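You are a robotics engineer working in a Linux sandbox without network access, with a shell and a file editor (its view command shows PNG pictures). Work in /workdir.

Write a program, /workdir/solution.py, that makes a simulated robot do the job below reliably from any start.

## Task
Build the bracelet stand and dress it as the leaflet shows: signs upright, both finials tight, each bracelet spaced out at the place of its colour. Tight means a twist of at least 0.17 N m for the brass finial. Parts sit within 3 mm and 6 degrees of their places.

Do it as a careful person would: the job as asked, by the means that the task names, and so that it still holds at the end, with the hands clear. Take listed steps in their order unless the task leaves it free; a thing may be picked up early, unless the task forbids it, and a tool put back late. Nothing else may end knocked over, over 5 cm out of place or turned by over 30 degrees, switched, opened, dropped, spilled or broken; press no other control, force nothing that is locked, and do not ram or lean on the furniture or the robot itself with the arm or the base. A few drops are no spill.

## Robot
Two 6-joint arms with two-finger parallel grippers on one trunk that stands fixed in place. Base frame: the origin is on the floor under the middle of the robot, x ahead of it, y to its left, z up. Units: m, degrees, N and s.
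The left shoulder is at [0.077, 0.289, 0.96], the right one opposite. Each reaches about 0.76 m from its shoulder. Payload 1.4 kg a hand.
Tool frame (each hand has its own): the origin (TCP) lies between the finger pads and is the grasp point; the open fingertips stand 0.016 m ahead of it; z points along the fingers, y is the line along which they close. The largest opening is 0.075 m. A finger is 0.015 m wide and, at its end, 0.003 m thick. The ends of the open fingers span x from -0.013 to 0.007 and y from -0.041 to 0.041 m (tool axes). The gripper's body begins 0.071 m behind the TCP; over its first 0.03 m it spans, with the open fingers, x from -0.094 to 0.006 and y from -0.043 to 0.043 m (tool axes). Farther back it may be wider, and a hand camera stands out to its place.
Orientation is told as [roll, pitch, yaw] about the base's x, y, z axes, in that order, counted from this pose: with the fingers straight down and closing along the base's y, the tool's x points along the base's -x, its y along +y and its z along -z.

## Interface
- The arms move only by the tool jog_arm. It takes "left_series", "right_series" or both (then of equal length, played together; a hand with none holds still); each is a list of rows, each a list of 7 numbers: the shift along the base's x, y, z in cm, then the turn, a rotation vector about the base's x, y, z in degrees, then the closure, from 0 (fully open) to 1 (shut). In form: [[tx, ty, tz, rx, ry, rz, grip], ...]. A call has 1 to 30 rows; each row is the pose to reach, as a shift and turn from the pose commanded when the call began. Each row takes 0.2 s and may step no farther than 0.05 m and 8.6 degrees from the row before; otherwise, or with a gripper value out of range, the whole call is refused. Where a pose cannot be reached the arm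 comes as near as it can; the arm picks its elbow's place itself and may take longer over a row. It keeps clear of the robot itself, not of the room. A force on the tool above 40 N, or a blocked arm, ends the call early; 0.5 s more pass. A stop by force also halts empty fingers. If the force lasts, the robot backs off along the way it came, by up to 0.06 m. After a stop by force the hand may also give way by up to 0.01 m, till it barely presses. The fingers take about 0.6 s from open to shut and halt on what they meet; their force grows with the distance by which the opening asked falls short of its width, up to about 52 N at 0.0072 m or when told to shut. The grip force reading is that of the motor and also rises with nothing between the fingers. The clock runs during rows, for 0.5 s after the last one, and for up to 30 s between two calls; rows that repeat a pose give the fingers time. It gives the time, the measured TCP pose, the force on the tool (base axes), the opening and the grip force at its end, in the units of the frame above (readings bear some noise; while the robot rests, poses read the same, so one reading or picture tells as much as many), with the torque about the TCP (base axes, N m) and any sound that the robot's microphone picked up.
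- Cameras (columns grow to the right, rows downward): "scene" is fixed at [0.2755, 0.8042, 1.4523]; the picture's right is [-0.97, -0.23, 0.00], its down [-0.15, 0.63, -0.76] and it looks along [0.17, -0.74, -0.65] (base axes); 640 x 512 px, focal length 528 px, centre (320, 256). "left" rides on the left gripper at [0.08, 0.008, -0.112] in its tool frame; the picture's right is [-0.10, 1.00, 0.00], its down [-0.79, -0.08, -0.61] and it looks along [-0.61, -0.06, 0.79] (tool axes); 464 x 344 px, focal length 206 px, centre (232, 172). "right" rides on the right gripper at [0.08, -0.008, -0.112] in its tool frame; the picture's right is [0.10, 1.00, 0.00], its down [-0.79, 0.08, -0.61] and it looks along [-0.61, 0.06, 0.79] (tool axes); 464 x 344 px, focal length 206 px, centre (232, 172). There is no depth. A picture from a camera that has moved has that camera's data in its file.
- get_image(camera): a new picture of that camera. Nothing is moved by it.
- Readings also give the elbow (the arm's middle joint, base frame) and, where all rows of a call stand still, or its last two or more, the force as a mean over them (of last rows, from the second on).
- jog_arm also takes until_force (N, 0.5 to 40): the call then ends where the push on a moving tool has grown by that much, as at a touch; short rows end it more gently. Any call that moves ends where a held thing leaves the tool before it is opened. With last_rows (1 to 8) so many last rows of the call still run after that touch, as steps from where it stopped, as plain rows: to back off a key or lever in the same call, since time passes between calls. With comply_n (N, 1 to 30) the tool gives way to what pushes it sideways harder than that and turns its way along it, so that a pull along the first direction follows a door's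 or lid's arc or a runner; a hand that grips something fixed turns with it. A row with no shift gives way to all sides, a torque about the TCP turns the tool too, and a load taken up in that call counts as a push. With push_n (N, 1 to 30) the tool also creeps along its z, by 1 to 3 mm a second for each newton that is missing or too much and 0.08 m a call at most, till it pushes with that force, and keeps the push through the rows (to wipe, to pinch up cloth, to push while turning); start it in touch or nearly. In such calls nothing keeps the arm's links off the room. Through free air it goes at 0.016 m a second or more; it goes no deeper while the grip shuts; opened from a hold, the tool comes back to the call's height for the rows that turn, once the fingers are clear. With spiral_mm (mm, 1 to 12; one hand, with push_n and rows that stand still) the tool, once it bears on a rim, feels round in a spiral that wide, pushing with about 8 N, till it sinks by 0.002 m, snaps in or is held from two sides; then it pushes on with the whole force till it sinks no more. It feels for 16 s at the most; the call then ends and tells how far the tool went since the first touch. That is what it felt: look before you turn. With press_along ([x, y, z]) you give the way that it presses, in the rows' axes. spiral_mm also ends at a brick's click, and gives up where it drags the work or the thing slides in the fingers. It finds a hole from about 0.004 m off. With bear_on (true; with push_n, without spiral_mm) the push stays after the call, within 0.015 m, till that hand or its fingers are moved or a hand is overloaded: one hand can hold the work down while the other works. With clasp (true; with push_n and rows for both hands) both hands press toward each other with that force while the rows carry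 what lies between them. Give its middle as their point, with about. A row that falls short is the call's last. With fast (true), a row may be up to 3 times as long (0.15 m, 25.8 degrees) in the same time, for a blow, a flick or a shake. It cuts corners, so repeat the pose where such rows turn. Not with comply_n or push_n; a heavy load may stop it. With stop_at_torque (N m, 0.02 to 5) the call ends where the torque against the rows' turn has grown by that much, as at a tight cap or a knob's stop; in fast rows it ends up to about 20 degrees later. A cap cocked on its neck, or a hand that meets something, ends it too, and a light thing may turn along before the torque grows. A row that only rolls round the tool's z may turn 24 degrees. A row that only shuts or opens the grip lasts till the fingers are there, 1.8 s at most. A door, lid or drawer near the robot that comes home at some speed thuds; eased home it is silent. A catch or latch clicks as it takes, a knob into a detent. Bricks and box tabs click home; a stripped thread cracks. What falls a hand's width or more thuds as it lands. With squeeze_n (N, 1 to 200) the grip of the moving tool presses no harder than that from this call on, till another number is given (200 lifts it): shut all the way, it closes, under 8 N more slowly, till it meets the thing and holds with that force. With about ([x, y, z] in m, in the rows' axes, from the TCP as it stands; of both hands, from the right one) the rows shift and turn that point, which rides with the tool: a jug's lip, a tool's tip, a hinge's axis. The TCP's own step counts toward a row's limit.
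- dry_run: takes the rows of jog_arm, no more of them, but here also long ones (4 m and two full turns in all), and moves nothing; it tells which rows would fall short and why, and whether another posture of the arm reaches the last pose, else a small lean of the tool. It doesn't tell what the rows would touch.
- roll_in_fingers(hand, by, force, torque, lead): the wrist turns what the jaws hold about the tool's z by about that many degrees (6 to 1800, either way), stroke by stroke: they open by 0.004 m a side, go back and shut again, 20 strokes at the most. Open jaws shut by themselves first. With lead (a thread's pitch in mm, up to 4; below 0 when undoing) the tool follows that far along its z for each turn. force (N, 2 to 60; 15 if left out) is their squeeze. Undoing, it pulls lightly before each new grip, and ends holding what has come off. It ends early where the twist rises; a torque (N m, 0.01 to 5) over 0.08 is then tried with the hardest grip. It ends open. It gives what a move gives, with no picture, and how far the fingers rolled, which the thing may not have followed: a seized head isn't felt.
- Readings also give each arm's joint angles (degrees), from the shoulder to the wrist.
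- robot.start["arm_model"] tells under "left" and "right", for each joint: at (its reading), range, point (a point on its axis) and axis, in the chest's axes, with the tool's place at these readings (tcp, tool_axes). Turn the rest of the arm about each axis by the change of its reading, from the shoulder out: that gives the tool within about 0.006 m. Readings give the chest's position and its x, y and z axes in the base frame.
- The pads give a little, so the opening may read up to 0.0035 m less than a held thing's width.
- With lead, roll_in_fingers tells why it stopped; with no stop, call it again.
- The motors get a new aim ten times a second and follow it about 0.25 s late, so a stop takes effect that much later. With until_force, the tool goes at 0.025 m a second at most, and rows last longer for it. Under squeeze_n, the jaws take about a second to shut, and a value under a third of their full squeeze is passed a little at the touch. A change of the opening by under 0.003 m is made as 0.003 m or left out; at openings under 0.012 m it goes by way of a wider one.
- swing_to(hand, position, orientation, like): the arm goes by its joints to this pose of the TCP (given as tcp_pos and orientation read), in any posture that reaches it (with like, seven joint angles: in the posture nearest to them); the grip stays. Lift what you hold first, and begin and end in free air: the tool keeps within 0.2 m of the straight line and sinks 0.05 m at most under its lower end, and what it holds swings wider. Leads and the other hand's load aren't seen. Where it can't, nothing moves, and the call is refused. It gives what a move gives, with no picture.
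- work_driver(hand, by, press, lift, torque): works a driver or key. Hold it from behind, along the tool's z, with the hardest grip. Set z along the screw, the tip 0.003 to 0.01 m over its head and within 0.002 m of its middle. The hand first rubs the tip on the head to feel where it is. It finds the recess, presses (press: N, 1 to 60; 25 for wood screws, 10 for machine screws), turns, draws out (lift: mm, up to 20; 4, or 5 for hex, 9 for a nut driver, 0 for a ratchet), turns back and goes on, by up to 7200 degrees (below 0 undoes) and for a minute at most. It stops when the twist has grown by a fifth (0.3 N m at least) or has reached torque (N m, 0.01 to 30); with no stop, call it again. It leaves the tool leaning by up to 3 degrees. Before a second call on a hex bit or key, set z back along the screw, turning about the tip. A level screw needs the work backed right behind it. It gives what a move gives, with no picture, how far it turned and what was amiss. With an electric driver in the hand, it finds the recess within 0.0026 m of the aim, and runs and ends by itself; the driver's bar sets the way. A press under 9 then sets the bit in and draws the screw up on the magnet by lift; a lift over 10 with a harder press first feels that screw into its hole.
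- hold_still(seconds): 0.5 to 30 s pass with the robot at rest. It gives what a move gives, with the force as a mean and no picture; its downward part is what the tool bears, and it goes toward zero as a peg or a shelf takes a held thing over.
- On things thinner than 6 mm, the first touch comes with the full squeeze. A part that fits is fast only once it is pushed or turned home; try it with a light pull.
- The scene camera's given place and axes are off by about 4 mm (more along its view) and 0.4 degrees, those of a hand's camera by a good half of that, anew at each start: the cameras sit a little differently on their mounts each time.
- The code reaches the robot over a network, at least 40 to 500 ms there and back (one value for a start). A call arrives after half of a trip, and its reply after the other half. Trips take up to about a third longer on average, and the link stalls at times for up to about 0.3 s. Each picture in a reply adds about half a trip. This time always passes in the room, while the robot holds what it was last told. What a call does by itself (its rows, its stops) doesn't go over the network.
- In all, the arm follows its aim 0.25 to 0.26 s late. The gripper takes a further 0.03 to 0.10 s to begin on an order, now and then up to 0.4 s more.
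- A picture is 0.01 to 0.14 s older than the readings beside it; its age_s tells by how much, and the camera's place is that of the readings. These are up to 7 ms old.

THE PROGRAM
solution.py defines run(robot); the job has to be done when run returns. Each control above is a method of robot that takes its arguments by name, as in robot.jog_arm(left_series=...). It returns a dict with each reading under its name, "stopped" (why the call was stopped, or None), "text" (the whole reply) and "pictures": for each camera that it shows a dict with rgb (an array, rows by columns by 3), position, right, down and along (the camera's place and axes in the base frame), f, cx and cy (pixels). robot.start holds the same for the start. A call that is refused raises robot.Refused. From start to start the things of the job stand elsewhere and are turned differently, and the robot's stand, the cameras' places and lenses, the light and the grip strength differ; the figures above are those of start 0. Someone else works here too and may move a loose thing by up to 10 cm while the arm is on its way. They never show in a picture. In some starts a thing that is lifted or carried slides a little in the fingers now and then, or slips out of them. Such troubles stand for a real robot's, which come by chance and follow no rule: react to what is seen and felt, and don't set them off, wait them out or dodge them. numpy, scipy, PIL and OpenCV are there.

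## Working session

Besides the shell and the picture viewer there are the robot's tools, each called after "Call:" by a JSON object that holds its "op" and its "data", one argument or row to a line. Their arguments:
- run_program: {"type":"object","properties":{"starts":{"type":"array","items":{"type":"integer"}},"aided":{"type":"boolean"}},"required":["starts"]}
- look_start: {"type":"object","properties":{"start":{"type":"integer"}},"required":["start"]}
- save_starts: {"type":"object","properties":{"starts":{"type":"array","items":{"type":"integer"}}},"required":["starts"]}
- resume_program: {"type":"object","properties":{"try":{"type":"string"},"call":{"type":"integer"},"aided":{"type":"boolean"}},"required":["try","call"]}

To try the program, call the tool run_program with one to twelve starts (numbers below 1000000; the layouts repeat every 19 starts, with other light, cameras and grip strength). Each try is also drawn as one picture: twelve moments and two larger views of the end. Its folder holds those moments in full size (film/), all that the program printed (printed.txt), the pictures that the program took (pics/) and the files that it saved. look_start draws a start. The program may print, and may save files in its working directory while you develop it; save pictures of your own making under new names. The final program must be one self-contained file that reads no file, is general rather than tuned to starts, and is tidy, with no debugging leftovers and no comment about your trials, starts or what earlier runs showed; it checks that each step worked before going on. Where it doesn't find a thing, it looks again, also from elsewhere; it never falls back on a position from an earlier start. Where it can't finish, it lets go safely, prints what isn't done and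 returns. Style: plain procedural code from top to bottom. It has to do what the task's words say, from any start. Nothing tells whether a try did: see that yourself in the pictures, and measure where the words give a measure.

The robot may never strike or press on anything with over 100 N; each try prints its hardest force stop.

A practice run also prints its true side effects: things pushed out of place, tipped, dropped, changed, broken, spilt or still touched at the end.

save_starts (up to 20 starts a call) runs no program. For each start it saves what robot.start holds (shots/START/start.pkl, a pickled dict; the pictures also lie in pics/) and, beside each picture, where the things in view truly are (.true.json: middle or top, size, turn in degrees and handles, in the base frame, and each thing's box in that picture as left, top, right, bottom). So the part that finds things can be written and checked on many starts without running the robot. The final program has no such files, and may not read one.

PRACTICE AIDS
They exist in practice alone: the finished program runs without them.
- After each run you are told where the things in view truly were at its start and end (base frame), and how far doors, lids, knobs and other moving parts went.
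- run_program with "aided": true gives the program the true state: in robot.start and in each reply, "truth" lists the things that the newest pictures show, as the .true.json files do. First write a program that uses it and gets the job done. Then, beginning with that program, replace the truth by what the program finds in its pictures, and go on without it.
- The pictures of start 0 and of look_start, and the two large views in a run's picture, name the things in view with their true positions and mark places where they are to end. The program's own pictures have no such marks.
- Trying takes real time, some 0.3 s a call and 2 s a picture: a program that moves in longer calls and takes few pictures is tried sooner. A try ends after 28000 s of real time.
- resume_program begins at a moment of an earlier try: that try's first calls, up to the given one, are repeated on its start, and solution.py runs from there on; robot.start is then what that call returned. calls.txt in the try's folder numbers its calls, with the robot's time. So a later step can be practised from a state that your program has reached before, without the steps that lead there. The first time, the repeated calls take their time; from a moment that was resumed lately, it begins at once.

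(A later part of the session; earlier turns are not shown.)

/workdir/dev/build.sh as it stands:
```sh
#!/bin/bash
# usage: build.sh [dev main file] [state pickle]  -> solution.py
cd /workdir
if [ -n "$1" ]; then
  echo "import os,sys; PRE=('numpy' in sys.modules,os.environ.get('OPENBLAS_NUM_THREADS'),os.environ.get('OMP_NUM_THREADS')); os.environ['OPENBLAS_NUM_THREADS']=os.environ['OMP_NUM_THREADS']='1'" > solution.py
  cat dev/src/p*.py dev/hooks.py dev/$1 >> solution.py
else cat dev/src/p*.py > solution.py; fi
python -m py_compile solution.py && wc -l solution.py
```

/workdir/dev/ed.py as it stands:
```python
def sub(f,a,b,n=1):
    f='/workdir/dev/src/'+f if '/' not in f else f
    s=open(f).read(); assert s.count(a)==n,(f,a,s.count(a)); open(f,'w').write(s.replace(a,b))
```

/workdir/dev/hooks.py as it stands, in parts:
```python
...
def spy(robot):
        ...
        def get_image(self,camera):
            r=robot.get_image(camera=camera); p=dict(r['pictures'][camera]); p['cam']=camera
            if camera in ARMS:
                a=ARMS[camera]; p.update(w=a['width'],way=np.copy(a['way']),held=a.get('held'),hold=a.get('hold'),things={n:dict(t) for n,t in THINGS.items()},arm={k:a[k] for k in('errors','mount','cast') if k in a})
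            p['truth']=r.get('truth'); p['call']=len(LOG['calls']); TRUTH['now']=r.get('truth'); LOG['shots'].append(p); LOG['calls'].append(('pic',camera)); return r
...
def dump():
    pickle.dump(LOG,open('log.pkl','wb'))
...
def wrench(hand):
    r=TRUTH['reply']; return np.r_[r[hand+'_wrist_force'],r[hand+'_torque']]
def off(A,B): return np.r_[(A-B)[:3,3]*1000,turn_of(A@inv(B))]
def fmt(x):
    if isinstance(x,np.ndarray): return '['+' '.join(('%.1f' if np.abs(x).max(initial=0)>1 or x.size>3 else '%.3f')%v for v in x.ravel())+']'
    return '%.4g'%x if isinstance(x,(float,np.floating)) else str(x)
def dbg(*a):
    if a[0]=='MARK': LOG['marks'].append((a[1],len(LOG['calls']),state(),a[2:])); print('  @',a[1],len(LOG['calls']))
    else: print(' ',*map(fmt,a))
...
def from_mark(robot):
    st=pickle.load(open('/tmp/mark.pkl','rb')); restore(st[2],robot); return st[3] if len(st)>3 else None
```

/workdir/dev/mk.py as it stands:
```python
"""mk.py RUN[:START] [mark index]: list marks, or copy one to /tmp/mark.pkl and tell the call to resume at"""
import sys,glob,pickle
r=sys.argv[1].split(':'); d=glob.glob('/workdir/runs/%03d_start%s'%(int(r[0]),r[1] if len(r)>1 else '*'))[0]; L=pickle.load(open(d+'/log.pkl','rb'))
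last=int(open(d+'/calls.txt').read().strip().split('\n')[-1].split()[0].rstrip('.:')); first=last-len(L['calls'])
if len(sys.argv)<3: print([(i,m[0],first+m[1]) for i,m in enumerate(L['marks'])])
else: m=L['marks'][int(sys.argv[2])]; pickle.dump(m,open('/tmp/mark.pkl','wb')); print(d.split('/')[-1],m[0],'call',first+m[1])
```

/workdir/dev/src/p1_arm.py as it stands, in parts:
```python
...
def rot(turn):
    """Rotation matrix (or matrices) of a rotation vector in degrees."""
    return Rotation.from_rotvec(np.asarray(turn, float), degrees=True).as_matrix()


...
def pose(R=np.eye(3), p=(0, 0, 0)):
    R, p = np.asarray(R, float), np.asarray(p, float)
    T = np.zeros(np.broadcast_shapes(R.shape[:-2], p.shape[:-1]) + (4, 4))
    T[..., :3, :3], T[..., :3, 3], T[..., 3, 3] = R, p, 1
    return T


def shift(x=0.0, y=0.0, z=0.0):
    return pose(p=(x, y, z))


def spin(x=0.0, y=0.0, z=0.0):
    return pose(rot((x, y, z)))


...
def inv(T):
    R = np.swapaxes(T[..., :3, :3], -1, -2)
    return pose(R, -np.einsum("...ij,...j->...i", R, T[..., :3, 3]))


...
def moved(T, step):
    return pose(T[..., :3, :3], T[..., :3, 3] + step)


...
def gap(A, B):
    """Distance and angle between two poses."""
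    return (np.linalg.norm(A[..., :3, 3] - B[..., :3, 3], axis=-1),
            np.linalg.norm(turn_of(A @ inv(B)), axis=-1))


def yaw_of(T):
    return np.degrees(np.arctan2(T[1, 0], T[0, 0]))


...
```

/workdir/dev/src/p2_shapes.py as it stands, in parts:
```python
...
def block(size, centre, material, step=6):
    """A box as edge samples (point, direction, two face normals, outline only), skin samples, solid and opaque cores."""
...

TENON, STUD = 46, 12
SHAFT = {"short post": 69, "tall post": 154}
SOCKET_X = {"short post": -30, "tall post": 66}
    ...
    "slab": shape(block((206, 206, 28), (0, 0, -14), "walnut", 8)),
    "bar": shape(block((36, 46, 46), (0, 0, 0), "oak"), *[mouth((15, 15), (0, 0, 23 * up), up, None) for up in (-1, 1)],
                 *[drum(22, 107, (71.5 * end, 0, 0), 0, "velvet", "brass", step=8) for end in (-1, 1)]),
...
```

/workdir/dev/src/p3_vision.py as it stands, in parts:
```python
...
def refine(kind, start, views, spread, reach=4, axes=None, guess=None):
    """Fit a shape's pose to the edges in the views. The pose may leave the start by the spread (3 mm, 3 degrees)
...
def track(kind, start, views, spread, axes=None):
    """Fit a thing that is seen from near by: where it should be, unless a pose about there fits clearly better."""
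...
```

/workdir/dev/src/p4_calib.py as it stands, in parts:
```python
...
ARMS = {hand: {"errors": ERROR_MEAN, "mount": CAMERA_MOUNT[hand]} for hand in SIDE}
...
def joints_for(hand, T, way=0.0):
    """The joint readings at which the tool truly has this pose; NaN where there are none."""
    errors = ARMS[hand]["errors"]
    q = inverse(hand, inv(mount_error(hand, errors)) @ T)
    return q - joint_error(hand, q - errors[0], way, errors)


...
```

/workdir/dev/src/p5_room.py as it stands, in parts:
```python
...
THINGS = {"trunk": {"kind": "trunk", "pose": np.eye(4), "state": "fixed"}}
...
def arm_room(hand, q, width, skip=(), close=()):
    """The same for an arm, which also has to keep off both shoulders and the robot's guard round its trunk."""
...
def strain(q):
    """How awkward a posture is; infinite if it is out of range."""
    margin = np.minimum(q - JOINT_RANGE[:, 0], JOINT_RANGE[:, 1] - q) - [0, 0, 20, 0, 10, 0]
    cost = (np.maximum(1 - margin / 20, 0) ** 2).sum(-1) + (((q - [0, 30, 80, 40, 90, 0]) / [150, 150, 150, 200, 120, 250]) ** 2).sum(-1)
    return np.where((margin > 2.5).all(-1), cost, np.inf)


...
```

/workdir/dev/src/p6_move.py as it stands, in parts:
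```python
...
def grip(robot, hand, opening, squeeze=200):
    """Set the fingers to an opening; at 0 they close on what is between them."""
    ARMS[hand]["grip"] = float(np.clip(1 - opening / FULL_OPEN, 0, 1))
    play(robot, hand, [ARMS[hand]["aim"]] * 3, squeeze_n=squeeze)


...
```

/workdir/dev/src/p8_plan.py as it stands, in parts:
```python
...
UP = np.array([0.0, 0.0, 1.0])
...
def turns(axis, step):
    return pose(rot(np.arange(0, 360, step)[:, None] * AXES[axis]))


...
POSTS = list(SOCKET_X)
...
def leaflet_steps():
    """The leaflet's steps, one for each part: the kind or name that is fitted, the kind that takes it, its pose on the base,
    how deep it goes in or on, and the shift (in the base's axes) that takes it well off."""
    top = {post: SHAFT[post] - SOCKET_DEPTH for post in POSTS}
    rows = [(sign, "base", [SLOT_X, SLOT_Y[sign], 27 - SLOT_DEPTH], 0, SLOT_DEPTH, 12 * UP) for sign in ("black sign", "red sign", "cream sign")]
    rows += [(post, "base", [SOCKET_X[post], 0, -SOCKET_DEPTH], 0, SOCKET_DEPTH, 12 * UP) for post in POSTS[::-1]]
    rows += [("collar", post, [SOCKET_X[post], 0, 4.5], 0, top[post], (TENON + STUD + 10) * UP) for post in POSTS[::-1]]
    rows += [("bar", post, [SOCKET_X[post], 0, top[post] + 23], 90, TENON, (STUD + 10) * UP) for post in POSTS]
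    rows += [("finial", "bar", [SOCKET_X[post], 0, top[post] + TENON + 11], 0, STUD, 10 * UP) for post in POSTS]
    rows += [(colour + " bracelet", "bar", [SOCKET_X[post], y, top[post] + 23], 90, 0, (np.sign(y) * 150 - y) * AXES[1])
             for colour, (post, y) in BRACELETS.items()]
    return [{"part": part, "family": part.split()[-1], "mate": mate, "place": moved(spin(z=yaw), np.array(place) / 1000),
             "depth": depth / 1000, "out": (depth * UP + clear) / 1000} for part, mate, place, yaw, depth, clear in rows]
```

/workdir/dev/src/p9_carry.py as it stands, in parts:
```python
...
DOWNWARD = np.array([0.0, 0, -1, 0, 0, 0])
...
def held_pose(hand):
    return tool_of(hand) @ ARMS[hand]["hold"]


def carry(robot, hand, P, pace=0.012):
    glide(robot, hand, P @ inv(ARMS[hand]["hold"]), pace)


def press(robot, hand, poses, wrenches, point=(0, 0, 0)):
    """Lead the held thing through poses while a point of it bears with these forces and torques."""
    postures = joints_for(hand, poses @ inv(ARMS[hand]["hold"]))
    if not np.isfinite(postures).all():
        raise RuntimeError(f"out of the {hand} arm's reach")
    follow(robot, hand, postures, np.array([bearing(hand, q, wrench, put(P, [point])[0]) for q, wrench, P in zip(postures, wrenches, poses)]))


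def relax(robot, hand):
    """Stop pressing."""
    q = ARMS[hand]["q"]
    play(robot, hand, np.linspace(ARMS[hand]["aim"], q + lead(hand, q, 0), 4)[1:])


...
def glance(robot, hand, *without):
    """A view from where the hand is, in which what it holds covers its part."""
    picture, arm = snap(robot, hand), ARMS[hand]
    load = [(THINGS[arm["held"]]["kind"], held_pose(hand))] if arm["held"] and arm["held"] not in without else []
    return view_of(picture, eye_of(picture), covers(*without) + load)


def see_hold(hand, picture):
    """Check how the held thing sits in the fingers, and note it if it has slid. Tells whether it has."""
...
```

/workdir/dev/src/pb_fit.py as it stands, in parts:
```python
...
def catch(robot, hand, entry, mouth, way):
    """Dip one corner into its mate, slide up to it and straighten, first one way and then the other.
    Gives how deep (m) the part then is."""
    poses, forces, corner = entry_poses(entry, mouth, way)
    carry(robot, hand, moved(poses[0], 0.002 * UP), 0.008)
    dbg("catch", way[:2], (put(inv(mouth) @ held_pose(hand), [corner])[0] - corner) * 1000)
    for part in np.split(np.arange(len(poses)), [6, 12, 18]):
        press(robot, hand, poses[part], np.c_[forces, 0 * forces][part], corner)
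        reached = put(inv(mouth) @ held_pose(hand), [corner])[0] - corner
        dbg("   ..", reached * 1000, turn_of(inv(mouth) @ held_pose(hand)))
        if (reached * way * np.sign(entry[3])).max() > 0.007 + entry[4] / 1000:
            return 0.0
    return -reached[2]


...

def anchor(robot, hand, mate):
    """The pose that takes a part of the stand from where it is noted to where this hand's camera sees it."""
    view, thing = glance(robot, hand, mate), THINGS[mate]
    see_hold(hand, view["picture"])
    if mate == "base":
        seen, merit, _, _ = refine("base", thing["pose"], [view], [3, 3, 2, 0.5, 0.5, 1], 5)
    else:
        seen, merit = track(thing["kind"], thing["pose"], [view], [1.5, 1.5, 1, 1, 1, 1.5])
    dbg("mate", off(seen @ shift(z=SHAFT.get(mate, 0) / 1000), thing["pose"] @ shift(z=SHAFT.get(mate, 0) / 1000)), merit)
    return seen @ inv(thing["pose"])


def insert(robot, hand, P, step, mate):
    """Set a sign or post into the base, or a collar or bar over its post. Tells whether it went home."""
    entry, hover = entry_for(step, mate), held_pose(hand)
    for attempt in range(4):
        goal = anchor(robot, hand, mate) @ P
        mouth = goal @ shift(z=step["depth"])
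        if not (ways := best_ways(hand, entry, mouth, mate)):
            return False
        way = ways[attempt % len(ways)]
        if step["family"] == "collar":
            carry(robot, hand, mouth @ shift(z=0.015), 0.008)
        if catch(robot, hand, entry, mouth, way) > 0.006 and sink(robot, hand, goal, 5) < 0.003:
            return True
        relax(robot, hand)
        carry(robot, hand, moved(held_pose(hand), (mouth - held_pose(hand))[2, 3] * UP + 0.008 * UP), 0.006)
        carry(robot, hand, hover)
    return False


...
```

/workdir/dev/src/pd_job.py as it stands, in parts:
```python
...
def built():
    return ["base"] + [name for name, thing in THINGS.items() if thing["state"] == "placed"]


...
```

Call:
{"op": "resume_program", "data": {
  "try": "034_start1",
  "call": 385
}}

```text
start 1: the program ran to its end; ended at 1414 s after 140 calls; force stops 0; side effects: bar finial high is still touched; picture: runs/037_start1/film.png
truly, at the start (base frame, m): weighted stand base middle [0.469, -0.025, 0.754], turned 80.0 degrees; short oak post middle [0.505, 0.2, 0.809], turned -90.0 degrees; square brass collar middle [0.582, 0.15, 0.744], turned 129.0 degrees; velvet bar middle [0.401, 0.306, 0.763], turned -90.0 degrees; tall oak post middle [0.505, 0.26, 0.852], turned -90.0 degrees; square brass collar middle [0.563, 0.307, 0.744], turned 179.0 degrees; velvet bar middle [0.39, -0.308, 0.763], turned -90.0 degrees; sign plate middle [0.51, -0.245, 0.773], turned -90.0 degrees; sign plate middle [0.55, -0.245, 0.773], turned -90.0 degrees; sign plate middle [0.47, -0.245, 0.773], turned -90.0 degrees; wide laced bracelet middle [0.276, -0.363, 0.778], turned -103.0 degrees; wide laced bracelet middle [0.251, 0.143, 0.75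], turned 166.0 degrees; wide laced bracelet middle [0.297, 0.334, 0.778], turned -87.0 degrees; wide laced bracelet middle [0.285, -0.052, 0.75], turned -156.0 degrees; wide laced bracelet middle [0.299, 0.286, 0.778], turned -87.0 degrees; wide laced bracelet middle [0.264, 0.472, 0.75], turned 96.0 degrees
truly, at the end (base frame, m): weighted stand base middle [0.363, 0.014, 0.754], turned -88.0 degrees; short oak post middle [0.333, 0.013, 0.809], turned -88.0 degrees; square brass collar middle [0.333, 0.013, 0.772], turned 92.0 degrees; velvet bar middle [0.333, 0.013, 0.84], turned 92.0 degrees; tall oak post middle [0.429, 0.016, 0.852], turned -88.0 degrees; square brass collar middle [0.429, 0.016, 0.772], turned -178.0 degrees; velvet bar middle [0.429, 0.015, 0.925], turned 92.0 degrees; sign plate middle [0.275, 0.075, 0.773], turned -89.0 degrees; sign plate middle [0.277, 0.011, 0.773], turned -89.0 degrees; sign plate middle [0.279, -0.053, 0.773], turned -88.0 degrees; wide laced bracelet middle [0.276, -0.363, 0.778], turned -103.0 degrees; wide laced bracelet middle [0.25, 0.145, 0.75], turned -26.0 degrees; wide laced bracelet middle [0.297, 0.334, 0.778], turned -87.0 degrees; wide laced bracelet middle [0.356, -0.523, 0.774], turned -158.0 degrees; wide laced bracelet middle [0.299, 0.286, 0.778], turned -87.0 degrees; wide laced bracelet middle [0.264, 0.472, 0.75], turned 96.0 degrees
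1.000] [5.8 9.3 7.6]
     .. [8.7 4.8 6.3] [-9.6 6.9 0.3]
     .. [-4.4 -8.8 6.6] [-9.0 6.4 0.4]
     .. [-16.5 -17.9 3.7] [-9.8 0.4 -1.0]
  hold [0.7 -0.0 -0.6 -0.0 0.4 -0.2] 0.6164 0.5281 0.0457
  mate [0.0 0.0 0.0 0.0 0.0 0.0] 0
  ways [0.2 inf 0.2 0.6]
  catch [-1.000 1.000] [-3.7 5.9 8.1]
     .. [1.9 -1.7 6.4] [-10.4 -10.0 0.3]
     .. [12.8 -8.3 7.3] [-9.0 -9.2 0.1]
     .. [15.3 -19.1 1.9] [-10.1 -1.5 -0.2]
  hold [0.6 -0.0 -0.6 -0.1 0.5 -0.1] 0.6103 0.5209 0.0457
  mate [0.0 0.0 0.0 0.0 0.0 0.0] 0
  ways [0.2 inf 0.2 0.6]
  catch [-1.000 -1.000] [-5.8 -5.4 9.4]
     .. [-5.5 -6.5 7.5] [7.1 -9.1 0.2]
     .. [8.3 10.2 8.1] [7.6 -8.9 -0.4]
     .. [8.6 16.8 10.2] [8.5 -1.4 -0.5]
  hold [0.6 -0.0 -0.6 -0.1 0.5 -0.1] 0.6145 0.5197 0.0457
  mate [0.0 0.0 0.0 0.0 0.0 0.0] 0
  ways [0.2 inf 0.2 0.6]
  catch [1.000 1.000] [6.4 6.8 9.2]
     .. [7.2 4.4 6.7] [-9.5 7.1 0.1]
     .. [-4.3 -10.4 7.0] [-9.2 6.2 0.3]
     .. [-14.5 -18.9 1.2] [-10.0 0.3 -0.7]
  @ hover bar 104
  hold [0.5 -0.0 -0.5 -0.1 0.5 -0.2] 0.6184 0.5361 0.0457
  mate [0.0 0.0 0.0 0.0 0.0 0.0] 0
  ways [0.2 inf 0.2 0.6]
  catch [1.000 1.000] [5.3 6.9 9.4]
     .. [6.6 4.8 7.7] [-9.4 7.1 0.1]
     .. [-12.0 -17.2 1.3] [-9.5 7.3 -0.4]
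  hold [0.6 -0.0 -0.6 -0.1 0.5 -0.2] 0.6106 0.5214 0.0457
  mate [0.0 0.0 0.0 0.0 0.0 0.0] 0
  ways [0.2 inf 0.2 0.6]
  catch [-1.000 1.000] [-5.2 4.1 8.2]
     .. [2.0 -4.0 6.5] [-10.6 -10.1 0.3]
     .. [16.2 -15.6 2.5] [-9.9 -9.6 0.3]
  hold [0.6 -0.0 -0.6 -0.1 0.6 -0.2] 0.6337 0.5099 0.0457
  mate [0.0 0.0 0.0 0.0 0.0 0.0] 0
  ways [0.2 inf 0.2 0.6]
  catch [-1.000 -1.000] [-8.7 -6.3 0.8]
     .. [-7.5 -5.1 -2.6] [8.3 -8.1 -0.2]
     .. [12.3 11.2 -6.1] [8.0 -8.0 0.2]
     .. [13.2 13.0 -6.4] [8.6 -0.3 0.2]
     .. [3.4 6.9 -13.6] [1.4 0.3 0.2]
  sunk [-0.3 0.1 0.5 0.0 -0.7 0.4]
  @ placed 8 128
step 9 finial
  take finial 2 right [0.580 -0.416 0.751] tool z [0.329 -0.094 -0.940]
  seen [0.1 1.1 0.1 0.0 -0.0 -0.0] 0.5622
  seen [-0.4 -1.4 0.0 -0.0 0.0 -0.0] 0.5229
  at [0.2 -0.3 0.1 -0.1 0.1 0.2]
  width 0.0243 0.024
  hold [-1.1 -0.0 0.0 0.0 -0.3 -0.0] 0.511 0.2727 0.0243
  @ hover finial 140
Traceback (most recent call last):
  File "solution.py", line 1879, in deliver
    if not {"bracelet": thread, "finial": screw_on}.get(step["family"], insert)(robot, hand, P, step, mate):
           ~~~~~~~~~~~~~~~~~~~~~~~~~~~~~~~~~~~~~~~~~~~~~~~~~~~~~~~~~~~~~~~~~~~~^^^^^^^^^^^^^^^^^^^^^^^^^^^^
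  File "solution.py", line 1837, in screw_on
    raise KeyError
KeyError
```

```bash
cd /workdir; head -50 runs/037_start1/printed.txt
```

```text
step 5 collar
  @ hover collar 1
  hold [0.2 0.0 0.0 0.1 0.7 -0.3] 0.6772 0.5889 0.039
  mate [-0.3 -0.3 0.1 0.1 0.0 -0.1] 0.7069
  ways [0.2 0.2 0.3 0.3]
  catch [1.000 -1.000] [5.3 -8.9 0.4]
     .. [8.0 -4.4 -2.0] [9.5 8.8 -0.1]
     .. [-10.6 9.6 -6.3] [9.1 9.4 0.5]
     .. [-10.3 10.0 -6.6] [9.2 0.7 0.7]
     .. [-8.5 2.2 -20.0] [0.0 2.2 0.8]
  sunk [-0.7 0.5 -0.4 0.5 -0.0 0.2]
  @ placed 5 12
step 6 collar
  take collar 2 left [0.588 0.147 0.744] tool z [0.389 -0.513 -0.765]
  seen [0.6 -2.2 0.3 0.0 0.0 1.8] 0.7782
  seen [0.2 1.3 0.0 0.0 0.0 -0.0] 0.7643
  at [-1.1 -0.6 1.4 -0.1 -0.5 -0.1]
  width 0.039 0.04
  hold [0.3 0.0 -0.2 0.0 0.3 -0.2] 0.7807 0.74 0.039
  @ hover collar 22
  hold [0.4 -0.0 -0.2 0.0 0.3 -0.2] 0.7693 0.6902 0.039
  mate [0.3 -0.1 0.0 0.1 0.1 -0.1] 0.6086
  ways [0.4 0.3 0.3 0.4]
  catch [1.000 -1.000] [2.1 -5.7 2.9]
     .. [3.9 -2.9 -2.3] [9.4 9.1 0.1]
     .. [-3.8 4.6 -7.3] [8.8 8.8 0.2]
     .. [-4.3 4.9 -6.7] [9.4 0.2 0.2]
     .. [-2.9 1.0 -13.4] [0.602 0.942 0.314]
  sunk [-0.9 0.4 0.1 0.1 0.2 0.1]
  @ placed 6 33
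step 7 bar
  take bar 2 left [0.409 0.304 0.762] tool z [0.002 0.169 -0.986]
  seen [0.1 1.1 0.1 -0.1 -0.0 0.3] 0.6412
  seen [0.1 0.9 0.2 -0.1 -0.0 -0.0] 0.6864
  at [-3.0 -0.7 -1.6 0.2 0.3 0.2]
  width 0.0457 0.046
  hold [0.3 0.1 -0.7 0.1 -0.2 0.1] 0.6785 0.6076 0.0457
  @ hover bar 46
  hold [0.9 -0.0 -1.5 -0.1 -0.1 0.2] 0.6856 0.5017 0.0457
  mate [0.0 0.0 0.0 0.0 0.0 0.0] 0
  ways [0.8 0.2 0.2 0.2]
  catch [-1.000 1.000] [-6.3 3.2 1.6]
     .. [-4.1 3.6 -1.9] [-8.4 -8.4 -0.1]
     .. [6.1 -8.2 -3.5] [-7.8 -7.9 -0.5]
     .. [6.0 -9.3 -6.1] [-8.6 -0.0 -0.1]
     .. [3.6 -5.6 -13.3] [-0.887 0.144 -0.185]
  sunk [-0.7 0.5 2.0 0.6 0.1 -0.0]
  @ placed 7 56
step 8 bar
  take bar 1 right [0.394 -0.311 0.763] tool z [-0.002 -0.500 -0.866]
```

```bash
cd /workdir/dev; export OMP_NUM_THREADS=1 OPENBLAS_NUM_THREADS=1; python - <<'E'
from ed import sub
sub('p2_shapes.py','''TENON, STUD = 46, 12
SHAFT = {"short post": 69, "tall post": 154}''','''TENON, STUD, HUB = 44, 12, 46
SHAFT = {"short post": 71, "tall post": 156}''')
sub('p2_shapes.py','block((36, 46, 46), (0, 0, 0), "oak")','block((36, HUB, HUB), (0, 0, 0), "oak")')
sub('p8_plan.py','top[post] + TENON + 11], 0, STUD, 10 * UP)','top[post] + HUB + 11], 0, TENON + STUD - HUB, 10 * UP)')
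sub('p8_plan.py','top[post] + 23]','top[post] + HUB / 2]',2)
sub('pb_fit.py','''        if step["family"] == "collar":
            carry(robot, hand, mouth @ shift(z=0.015), 0.008)
''','''        if mate in POSTS:
            carry(robot, hand, mouth @ shift(z=0.004), 0.008)
''')
sub('pb_fit.py','carry(robot, hand, moved(poses[0], 0.002 * UP), 0.008)','carry(robot, hand, poses[0], 0.008)')
s=open('src/pb_fit.py').read()
a=s.index('def anchor'); b=s.index('def insert')
s=s[:a]+'''def anchor(robot, hand, mate):
    """The pose that takes a part of the stand from where it is noted to where this hand's camera sees it.
    The base stands in for a part that is hidden."""
    view, thing, base = glance(robot, hand, mate, "base"), THINGS[mate], THINGS["base"]["pose"]
    see_hold(hand, view["picture"])
    seen, share, _, _ = refine("base", base, [view], [3, 3, 2, 0.5, 0.5, 1], 5)
    offset = seen @ inv(base) if share > 0.6 else np.eye(4)
    dbg("base", off(offset @ thing["pose"], thing["pose"]), share)
    if mate != "base":
        seen, merit = track(thing["kind"], offset @ thing["pose"], [view], [2, 2, 1, 1, 1, 1.5])
        dbg("mate", off(seen @ shift(z=SHAFT.get(mate, 0) / 1000), thing["pose"] @ shift(z=SHAFT.get(mate, 0) / 1000)), merit)
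        offset = seen @ inv(thing["pose"]) if merit > 0.4 else offset
    return offset


'''+s[b:]
open('src/pb_fit.py','w').write(s)
E
cat > ex18.py <<'E'
def T_(robot,hand):
    T=robot.get_image(camera=hand).get('truth') or []; return [(t['name'][:9],t['centre'],t['yaw'],t['tilt']) for t in T if 'fin' in t['name'] and t['centre'][2]>.8]
def run(robot):
    robot=spy(robot); hand,P,back=from_mark(robot); step=leaflet_steps()[len(built())-1]; arm=ARMS[hand]
    for n,t in THINGS.items():
        if t['kind']=='bar': t['pose']=moved(t['pose'],.002*UP)
    P=moved(P,.002*UP); mate=min((o for o in built() if THINGS[o]['kind']=='bar'),key=lambda o:gap(THINGS[o]['pose'],P)[0])
    try:
        yaws=np.arange(-180,181,15); poses=np.array([P@spin(z=y) for y in yaws]); q=joints_for(hand,poses@inv(arm['hold']))
        print(dict(zip(yaws,strain(q).round(1)))); print((arm_room(hand,np.nan_to_num(q),.04)*1000).round())
        goal=anchor(robot,hand,mate)@P
        carry(robot,hand,moved(goal,.013*UP),.006); dbg('above',off(held_pose(hand),goal),T_(robot,hand))
        for f in (1,2,4):
            press(robot,hand,np.array([moved(goal,.008*UP)]*3),np.array([f*DOWNWARD]*3),(0,0,-.011)); dbg('press',f,off(held_pose(hand),goal),wrench(hand),T_(robot,hand))
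        for k in range(3):
            press(robot,hand,np.array([moved(goal,.008*UP)@spin(z=-30*k-a) for a in np.linspace(5,30,6)]),np.array([3*DOWNWARD]*6),(0,0,-.011)); dbg('turn',off(held_pose(hand),goal),wrench(hand),TRUTH['reply'].get('sound'),T_(robot,hand))
        H=held_pose(hand); press(robot,hand,np.array([H]*3),np.array([-3*DOWNWARD]*3)); dbg('pull',off(held_pose(hand),goal),wrench(hand),T_(robot,hand))
    except Exception: traceback.print_exc(limit=-2)
    dump()
E
python mk.py 37; python mk.py 37 -1; ./build.sh ex18.py
```

```text
[(0, 'hover collar', 386), (1, 'placed 5', 397), (2, 'hover collar', 407), (3, 'placed 6', 418), (4, 'hover bar', 431), (5, 'placed 7', 441), (6, 'hover bar', 456), (7, 'hover bar', 489), (8, 'placed 8', 513), (9, 'hover finial', 525)]
037_start1 hover finial call 525
1974 solution.py
```

Call:
{"op": "resume_program", "data": {
  "try": "037_start1",
  "call": 525,
  "aided": true
}}

```text
start 1: the program ran to its end; ended at 1436 s after 17 calls; force stops 0; side effects: bar finial high is still touched; picture: runs/038_start1/film.png
truly, at the start (base frame, m): weighted stand base middle [0.469, -0.025, 0.754], turned 80.0 degrees; short oak post middle [0.505, 0.2, 0.809], turned -90.0 degrees; square brass collar middle [0.582, 0.15, 0.744], turned 129.0 degrees; velvet bar middle [0.401, 0.306, 0.763], turned -90.0 degrees; tall oak post middle [0.505, 0.26, 0.852], turned -90.0 degrees; square brass collar middle [0.563, 0.307, 0.744], turned 179.0 degrees; velvet bar middle [0.39, -0.308, 0.763], turned -90.0 degrees; sign plate middle [0.51, -0.245, 0.773], turned -90.0 degrees; sign plate middle [0.55, -0.245, 0.773], turned -90.0 degrees; sign plate middle [0.47, -0.245, 0.773], turned -90.0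 degrees; wide laced bracelet middle [0.276, -0.363, 0.778], turned -103.0 degrees; wide laced bracelet middle [0.251, 0.143, 0.75], turned 166.0 degrees; wide laced bracelet middle [0.297, 0.334, 0.778], turned -87.0 degrees; wide laced bracelet middle [0.285, -0.052, 0.75], turned -156.0 degrees; wide laced bracelet middle [0.299, 0.286, 0.778], turned -87.0 degrees; wide laced bracelet middle [0.264, 0.472, 0.75], turned 96.0 degrees
truly, at the end (base frame, m): weighted stand base middle [0.363, 0.014, 0.754], turned -88.0 degrees; short oak post middle [0.333, 0.013, 0.809], turned -90.0 degrees; square brass collar middle [0.333, 0.013, 0.772], turned 92.0 degrees; velvet bar middle [0.333, 0.014, 0.84], turned 90.0 degrees; tall oak post middle [0.429, 0.016, 0.852], turned -88.0 degrees; square brass collar middle [0.429, 0.016, 0.772], turned -178.0 degrees; velvet bar middle [0.429, 0.015, 0.925], turned 92.0 degrees; sign plate middle [0.275, 0.075, 0.773], turned -89.0 degrees; sign plate middle [0.277, 0.011, 0.773], turned -89.0 degrees; sign plate middle [0.279, -0.053, 0.773], turned -88.0 degrees; wide laced bracelet middle [0.276, -0.363, 0.778], turned -103.0 degrees; wide laced bracelet middle [0.25, 0.145, 0.75], turned -26.0 degrees; wide laced bracelet middle [0.297, 0.334, 0.778], turned -87.0 degrees; wide laced bracelet middle [0.356, -0.523, 0.774], turned -158.0 degrees; wide laced bracelet middle [0.299, 0.286, 0.778], turned -87.0 degrees; wide laced bracelet middle [0.264, 0.472, 0.75], turned 96.0 degrees
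{np.int64(-180): np.float64(inf), np.int64(-165): np.float64(inf), np.int64(-150): np.float64(inf), np.int64(-135): np.float64(inf), np.int64(-120): np.float64(inf), np.int64(-105): np.float64(0.8), np.int64(-90): np.float64(0.3), np.int64(-75): np.float64(0.2), np.int64(-60): np.float64(0.2), np.int64(-45): np.float64(0.2), np.int64(-30): np.float64(0.1), np.int64(-15): np.float64(0.1), np.int64(0): np.float64(0.1), np.int64(15): np.float64(0.1), np.int64(30): np.float64(0.1), np.int64(45): np.float64(0.2), np.int64(60): np.float64(0.2), np.int64(75): np.float64(0.2), np.int64(90): np.float64(0.3), np.int64(105): np.float64(0.6), np.int64(120): np.float64(inf), np.int64(135): np.float64(inf), np.int64(150): np.float64(inf), np.int64(165): np.float64(inf), np.int64(180): np.float64(inf)}
[ 1.  2.  2.  2.  2.  2.  2.  2.  2.  3.  2.  2.  2.  2.  2.  2.  2.  2. -2.  2. -1. -2.  2. -1.  1.]
  hold [-0.1 -0.0 -0.3 -0.0 -0.1 0.0] 0.5663 0.5232 0.0243
  base [0.4 -0.2 0.1 -0.0 0.0 0.1] 0.7069
  mate [-0.2 0.2 -0.1 -0.6 -0.1 -0.0] 0.7137
  above [-2.3 -2.1 11.7 -0.6 0.5 0.0] []
  press 1 [1.0 0.0 10.3 0.1 -0.2 -0.2] [0.4 0.7 2.3 -0.1 -0.0 0.0] []
  press 2 [1.3 0.2 10.1 0.1 -0.2 -0.0] [-1.2 -1.1 2.3 0.0 -0.1 -0.0] []
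  press 4 [1.1 -0.1 9.8 0.1 -0.2 -0.1] [-2.1 -2.2 3.6 0.1 -0.2 -0.0] []
  turn [-0.9 0.5 9.9 0.3 -0.4 -29.6] [-1.1 -1.5 2.8 0.1 -0.0 0.1] None []
  turn [-0.0 0.7 9.4 0.5 -0.6 -59.8] [-1.9 -4.1 1.4 0.0 -0.0 0.0] None []
  turn [2.0 1.4 9.9 0.8 -1.1 -90.0] [-0.4 -1.0 1.9 0.0 0.0 0.0] None []
  pull [2.8 1.4 10.9 1.0 -1.2 -90.1] [0.5 -0.6 -2.4 0.1 -0.0 -0.0] []
```

```bash
cd /workdir/dev; export OMP_NUM_THREADS=1 OPENBLAS_NUM_THREADS=1; cat > src/pc_screw.py <<'E'


# ---------------------------------------------------------------- screwing a finial on

def about_stud(goal, height, yaws):
    """Poses of a finial that stands so high above its place, at these turns."""
    return moved(goal @ pose(rot(np.asarray(yaws, float)[:, None] * UP)), height * UP)


def stroke_of(hand, goal):
    """The longest run of turns, clockwise from above, through which the hand can follow a finial."""
    yaws = np.arange(180, -181, -5)
    q = joints_for(hand, about_stud(goal, 0.008, yaws) @ inv(ARMS[hand]["hold"]))
    fine = strain(q) < 1.1
    fine[fine] = arm_room(hand, q[fine], 0.04, (), built()) > 0.003
    run = max(np.split(np.arange(len(yaws)), np.nonzero(~fine)[0]), key=len)
    return yaws[run[fine[run]]]


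def turn_on_stud(robot, hand, goal, height, yaw, force=0.0):
    """Turn the hand about the stud to that yaw, bearing down with that force."""
    now = yaw_of(inv(goal) @ held_pose(hand))
    yaws = now + (yaw - now) * np.r_[np.linspace(0, 1, int(abs(yaw - now) / 6.5) + 3)[1:]]
    press(robot, hand, about_stud(goal, height, yaws), np.tile(force * DOWNWARD, (len(yaws), 1)), (0, 0, -0.011))
    return (held_pose(hand) - goal)[2, 3]


def screw_on(robot, hand, P, step, mate):
    raise KeyError
E
cat > ex18.py <<'E'
def run(robot):
    robot=spy(robot); hand,P,back=from_mark(robot); step=leaflet_steps()[len(built())-1]; arm=ARMS[hand]
    for n,t in THINGS.items():
        if t['kind']=='bar': t['pose']=moved(t['pose'],.002*UP)
    P=moved(P,.002*UP); mate=min((o for o in built() if THINGS[o]['kind']=='bar'),key=lambda o:gap(THINGS[o]['pose'],P)[0])
    def show(*a): print(*a,fmt(off(held_pose(hand),goal)),fmt(wrench(hand)[:3]),'%.3f'%wrench(hand)[5],TRUTH['reply'].get('sound') or '',arm['width'])
    try:
        goal=anchor(robot,hand,mate)@P; yaws=stroke_of(hand,goal); print(yaws[[0,-1]])
        turn_on_stud(robot,hand,goal,.02,yaws[0]); goal=anchor(robot,hand,mate)@P
        carry(robot,hand,about_stud(goal,.013,yaws[:1])[0],.006); show('above')
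        turn_on_stud(robot,hand,goal,.008,yaws[0],2); show('touch')
        z=turn_on_stud(robot,hand,goal,.008,yaws[-1],2); show('first')
        for k in range(24):
            relax(robot,hand); grip(robot,hand,.038); z=max(z,0)
            turn_on_stud(robot,hand,goal,z+.002,yaws[0]); grip(robot,hand,0,7); show('grip')
            z0=(held_pose(hand)-goal)[2,3]
            z1=turn_on_stud(robot,hand,goal,z0-.0007,yaws[-1]); show('   turned %.1f'%((z1-z0)*1000)); z-=.0006
            dbg('MARK','stroke',hand,goal,yaws)
            robot.get_image(camera=hand)
    except Exception: traceback.print_exc(limit=-2)
    dump()
E
./build.sh ex18.py
```

```text
2001 solution.py
```

Call:
{"op": "resume_program", "data": {
  "try": "037_start1",
  "call": 525
}}

```text
start 1: the program ran to its end; ended at 2033 s after 199 calls; force stops 0; side effects: bar finial high is still touched; picture: runs/039_start1/film.png
truly, at the start (base frame, m): weighted stand base middle [0.469, -0.025, 0.754], turned 80.0 degrees; short oak post middle [0.505, 0.2, 0.809], turned -90.0 degrees; square brass collar middle [0.582, 0.15, 0.744], turned 129.0 degrees; velvet bar middle [0.401, 0.306, 0.763], turned -90.0 degrees; tall oak post middle [0.505, 0.26, 0.852], turned -90.0 degrees; square brass collar middle [0.563, 0.307, 0.744], turned 179.0 degrees; velvet bar middle [0.39, -0.308, 0.763], turned -90.0 degrees; sign plate middle [0.51, -0.245, 0.773], turned -90.0 degrees; sign plate middle [0.55, -0.245, 0.773], turned -90.0 degrees; sign plate middle [0.47, -0.245, 0.773], turned -90.0 degrees; wide laced bracelet middle [0.276, -0.363, 0.778], turned -103.0 degrees; wide laced bracelet middle [0.251, 0.143, 0.75], turned 166.0 degrees; wide laced bracelet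 middle [0.297, 0.334, 0.778], turned -87.0 degrees; wide laced bracelet middle [0.285, -0.052, 0.75], turned -156.0 degrees; wide laced bracelet middle [0.299, 0.286, 0.778], turned -87.0 degrees; wide laced bracelet middle [0.264, 0.472, 0.75], turned 96.0 degrees
truly, at the end (base frame, m): weighted stand base middle [0.363, 0.014, 0.754], turned -88.0 degrees; short oak post middle [0.333, 0.013, 0.809], turned -90.0 degrees; square brass collar middle [0.333, 0.013, 0.772], turned 91.0 degrees; velvet bar middle [0.332, 0.014, 0.84], turned 86.0 degrees; tall oak post middle [0.429, 0.016, 0.852], turned -88.0 degrees; square brass collar middle [0.428, 0.016, 0.772], turned -178.0 degrees; velvet bar middle [0.429, 0.015, 0.925], turned 92.0 degrees; sign plate middle [0.275, 0.075, 0.773], turned -89.0 degrees; sign plate middle [0.277, 0.011, 0.773], turned -89.0 degrees; sign plate middle [0.279, -0.053, 0.773], turned -88.0 degrees; wide laced bracelet middle [0.276, -0.363, 0.778], turned -103.0 degrees; wide laced bracelet middle [0.25, 0.145, 0.75], turned 120.0 degrees; wide laced bracelet middle [0.297, 0.334, 0.778], turned -87.0 degrees; wide laced bracelet middle [0.356, -0.523, 0.774], turned -158.0 degrees; wide laced bracelet middle [0.299, 0.286, 0.778], turned -87.0 degrees; wide laced bracelet middle [0.264, 0.472, 0.75], turned 96.0 degrees
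2 109.9] [-2.8 -2.1 0.3] 0.020  0.0243
   turned -0.2 [0.9 0.0 8.1 0.2 0.0 -104.8] [-1.6 -3.6 -0.1] 0.000  0.024
  @ stroke 78
grip [-0.5 -0.1 7.5 0.4 -0.3 109.8] [-2.5 -2.8 -0.2] -0.020  0.0243
   turned -0.3 [1.6 -0.4 7.2 -0.0 0.0 -105.0] [-1.4 -2.5 0.7] 0.010  0.024
  @ stroke 86
grip [-0.9 0.7 6.7 0.2 -0.3 109.9] [-3.2 -2.9 0.2] 0.020  0.0245
   turned -0.1 [0.7 -0.5 6.6 -0.0 -0.1 -105.0] [-0.100 -0.100 -0.500] 0.010  0.024
  @ stroke 94
grip [-0.3 0.6 6.8 0.2 -0.5 109.9] [-1.4 -0.8 -1.6] -0.030  0.0245
   turned -0.5 [1.5 -0.2 6.3 0.2 -0.1 -104.9] [-2.1 -2.3 -0.1] 0.050  0.024
  @ stroke 102
grip [-0.5 0.2 4.8 0.2 -0.3 109.8] [-0.200 -0.500 -0.100] 0.000  0.0243
   turned 0.1 [1.4 0.0 4.9 -0.0 0.0 -105.1] [-0.900 -0.200 -0.600] 0.030  0.024
  @ stroke 110
grip [-1.1 -0.3 5.0 0.4 -0.3 109.9] [-1.2 -1.5 -0.3] -0.010  0.0243
   turned -0.0 [1.7 -0.9 5.0 0.2 0.0 -105.0] [1.4 -1.0 0.2] -0.020  0.024
  @ stroke 118
grip [-1.4 -0.2 4.3 0.0 -0.5 110.0] [-2.4 -3.3 0.4] 0.010  0.0245
   turned -0.0 [0.8 -0.5 4.3 0.1 -0.1 -104.9] [-2.7 -2.0 -0.4] -0.020  0.024
  @ stroke 126
grip [-0.4 0.9 3.6 0.1 -0.3 109.8] [2.9 3.1 0.8] 0.010  0.0243
   turned -0.2 [1.2 -0.1 3.4 -0.0 -0.1 -105.0] [-0.9 -1.2 -0.5] 0.030  0.024
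  @ stroke 134
grip [-0.2 0.8 3.0 0.1 -0.3 109.9] [-1.000 -0.100 -0.300] 0.020  0.0245
   turned -0.2 [0.8 0.4 2.8 -0.0 -0.1 -105.1] [-0.800 -1.000 -0.200] 0.030  0.024
  @ stroke 142
grip [-0.6 0.6 3.2 0.2 -0.4 109.7] [-1.7 -0.8 -0.5] -0.010  0.0245
   turned -0.0 [0.6 0.6 3.2 -0.0 0.2 -104.9] [-1.8 -4.1 -0.7] 0.020  0.024
  @ stroke 150
grip [-0.8 0.9 3.3 0.4 -0.4 109.7] [1.6 1.3 -0.6] 0.020  0.024
   turned 0.0 [1.0 -0.5 3.3 -0.0 -0.1 -105.1] [-1.8 -2.8 -0.9] -0.010  0.024
  @ stroke 158
grip [-1.0 1.3 2.9 0.2 -0.3 109.9] [-1.1 -1.0 -0.5] -0.030  0.0245
   turned 0.1 [0.6 -0.2 3.0 -0.0 -0.1 -104.9] [-2.0 -3.8 0.2] 0.040  0.024
  @ stroke 166
grip [0.1 1.6 2.9 0.2 -0.5 110.1] [1.8 1.7 -0.9] 0.010  0.0245
   turned -0.2 [0.9 0.1 2.7 -0.0 -0.1 -104.9] [-2.1 -3.0 1.0] 0.000  0.024
  @ stroke 174
grip [-2.3 0.1 2.8 0.3 -0.3 109.7] [-1.0 -1.1 -0.2] 0.000  0.0243
   turned 0.2 [0.8 -0.7 3.0 -0.3 -0.1 -104.8] [-4.2 -5.6 -0.2] -0.010  0.024
  @ stroke 182
grip [-1.1 1.0 2.6 0.2 -0.2 109.9] [0.200 -0.300 0.200] 0.030  0.0245
   turned 0.1 [1.5 0.5 2.7 -0.3 -0.1 -104.8] [1.5 1.8 0.0] 0.040  0.024
  @ stroke 190
grip [-0.1 0.3 4.4 0.1 -0.5 109.8] [-0.3 1.2 0.0] 0.040  0.0245
   turned -0.4 [0.9 1.5 4.0 -0.0 -0.3 -105.1] [3.7 4.3 0.7] -0.010  0.024
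  @ stroke 198
```

```bash
cd /workdir; grep -v '@' runs/039_start1/printed.txt | head -40
```

```text
  hold [-0.1 0.0 -0.2 -0.0 -0.1 0.0] 0.5537 0.5283 0.0243
  base [0.3 -0.1 0.0 -0.0 -0.0 0.1] 0.7018
  mate [-0.2 0.2 -0.1 -0.6 -0.1 -0.0] 0.7163
[ 110 -105]
  hold [-0.0 -0.0 -0.8 -0.0 0.0 0.0] 0.6027 0.4701 0.0243
  base [0.0 0.0 0.0 0.0 0.0 0.0] 0.08
  mate [0.1 0.1 0.0 -0.0 0.1 0.2] 0.603
above [-1.5 -1.7 11.2 0.3 0.6 110.0] [-0.6 -0.9 -1.8] 0.010  0.0243
touch [-0.9 -1.2 9.8 0.2 0.5 109.8] [0.8 0.8 2.6] -0.010  0.0243
first [2.5 0.5 9.8 0.4 -0.5 -104.8] [-1.7 -3.0 0.1] 0.050  0.024
grip [-0.7 1.2 13.3 0.1 -0.3 109.9] [3.2 2.9 -0.7] 0.010  0.024
   turned 0.9 [0.7 -0.8 14.2 0.1 -0.3 -104.8] [-0.7 -2.4 -0.4] 0.030  0.0232
grip [-0.8 0.2 12.4 0.2 -0.4 109.7] [-2.8 -2.3 0.9] -0.030  0.0243
   turned 0.2 [1.0 -0.2 12.6 -0.0 -0.2 -104.9] [-0.100 -0.900 0.000] 0.040  0.0243
grip [-0.3 0.1 12.1 0.2 -0.2 110.0] [-0.600 -0.400 0.300] -0.010  0.026
   turned 0.4 [2.0 0.4 12.5 0.2 0.0 -105.0] [-0.100 0.000 -0.100] 0.070  0.0245
grip [0.2 1.9 11.5 0.2 -0.3 109.8] [0.8 1.3 0.1] -0.010  0.0238
   turned -0.2 [1.4 -0.7 11.3 0.1 -0.1 -105.0] [-1.8 -2.6 -0.1] 0.040  0.024
grip [0.3 0.9 10.2 0.3 -0.2 109.9] [2.7 2.0 0.7] 0.000  0.0243
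   turned 0.2 [1.5 1.2 10.4 0.2 0.0 -104.8] [-0.700 -0.800 -0.400] 0.060  0.024
grip [-0.9 1.0 9.7 0.3 -0.5 110.0] [-1.000 -0.100 0.300] -0.030  0.0245
   turned -0.0 [1.9 1.2 9.7 0.1 0.0 -104.8] [2.0 1.9 -0.3] -0.010  0.024
grip [0.2 0.6 9.0 0.2 -0.1 109.8] [-2.7 -1.9 -0.3] -0.020  0.024
   turned 0.2 [2.1 0.4 9.2 0.1 -0.2 -104.9] [1.0 1.5 -0.6] 0.030  0.024
grip [-0.3 0.2 8.8 0.3 -0.5 109.8] [-3.2 -2.9 0.2] 0.010  0.0245
   turned -0.0 [1.0 0.2 8.8 0.1 -0.1 -104.9] [-2.1 -2.4 0.3] 0.040  0.024
grip [-0.5 0.5 8.3 0.3 -0.2 109.9] [-2.8 -2.1 0.3] 0.020  0.0243
   turned -0.2 [0.9 0.0 8.1 0.2 0.0 -104.8] [-1.6 -3.6 -0.1] 0.000  0.024
grip [-0.5 -0.1 7.5 0.4 -0.3 109.8] [-2.5 -2.8 -0.2] -0.020  0.0243
   turned -0.3 [1.6 -0.4 7.2 -0.0 0.0 -105.0] [-1.4 -2.5 0.7] 0.010  0.024
grip [-0.9 0.7 6.7 0.2 -0.3 109.9] [-3.2 -2.9 0.2] 0.020  0.0245
   turned -0.1 [0.7 -0.5 6.6 -0.0 -0.1 -105.0] [-0.100 -0.100 -0.500] 0.010  0.024
grip [-0.3 0.6 6.8 0.2 -0.5 109.9] [-1.4 -0.8 -1.6] -0.030  0.0245
   turned -0.5 [1.5 -0.2 6.3 0.2 -0.1 -104.9] [-2.1 -2.3 -0.1] 0.050  0.024
grip [-0.5 0.2 4.8 0.2 -0.3 109.8] [-0.200 -0.500 -0.100] 0.000  0.0243
   turned 0.1 [1.4 0.0 4.9 -0.0 0.0 -105.1] [-0.900 -0.200 -0.600] 0.030  0.024
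grip [-1.1 -0.3 5.0 0.4 -0.3 109.9] [-1.2 -1.5 -0.3] -0.010  0.0243
   turned -0.0 [1.7 -0.9 5.0 0.2 0.0 -105.0] [1.4 -1.0 0.2] -0.020  0.024
grip [-1.4 -0.2 4.3 0.0 -0.5 110.0] [-2.4 -3.3 0.4] 0.010  0.0245
   turned -0.0 [0.8 -0.5 4.3 0.1 -0.1 -104.9] [-2.7 -2.0 -0.4] -0.020  0.024
```

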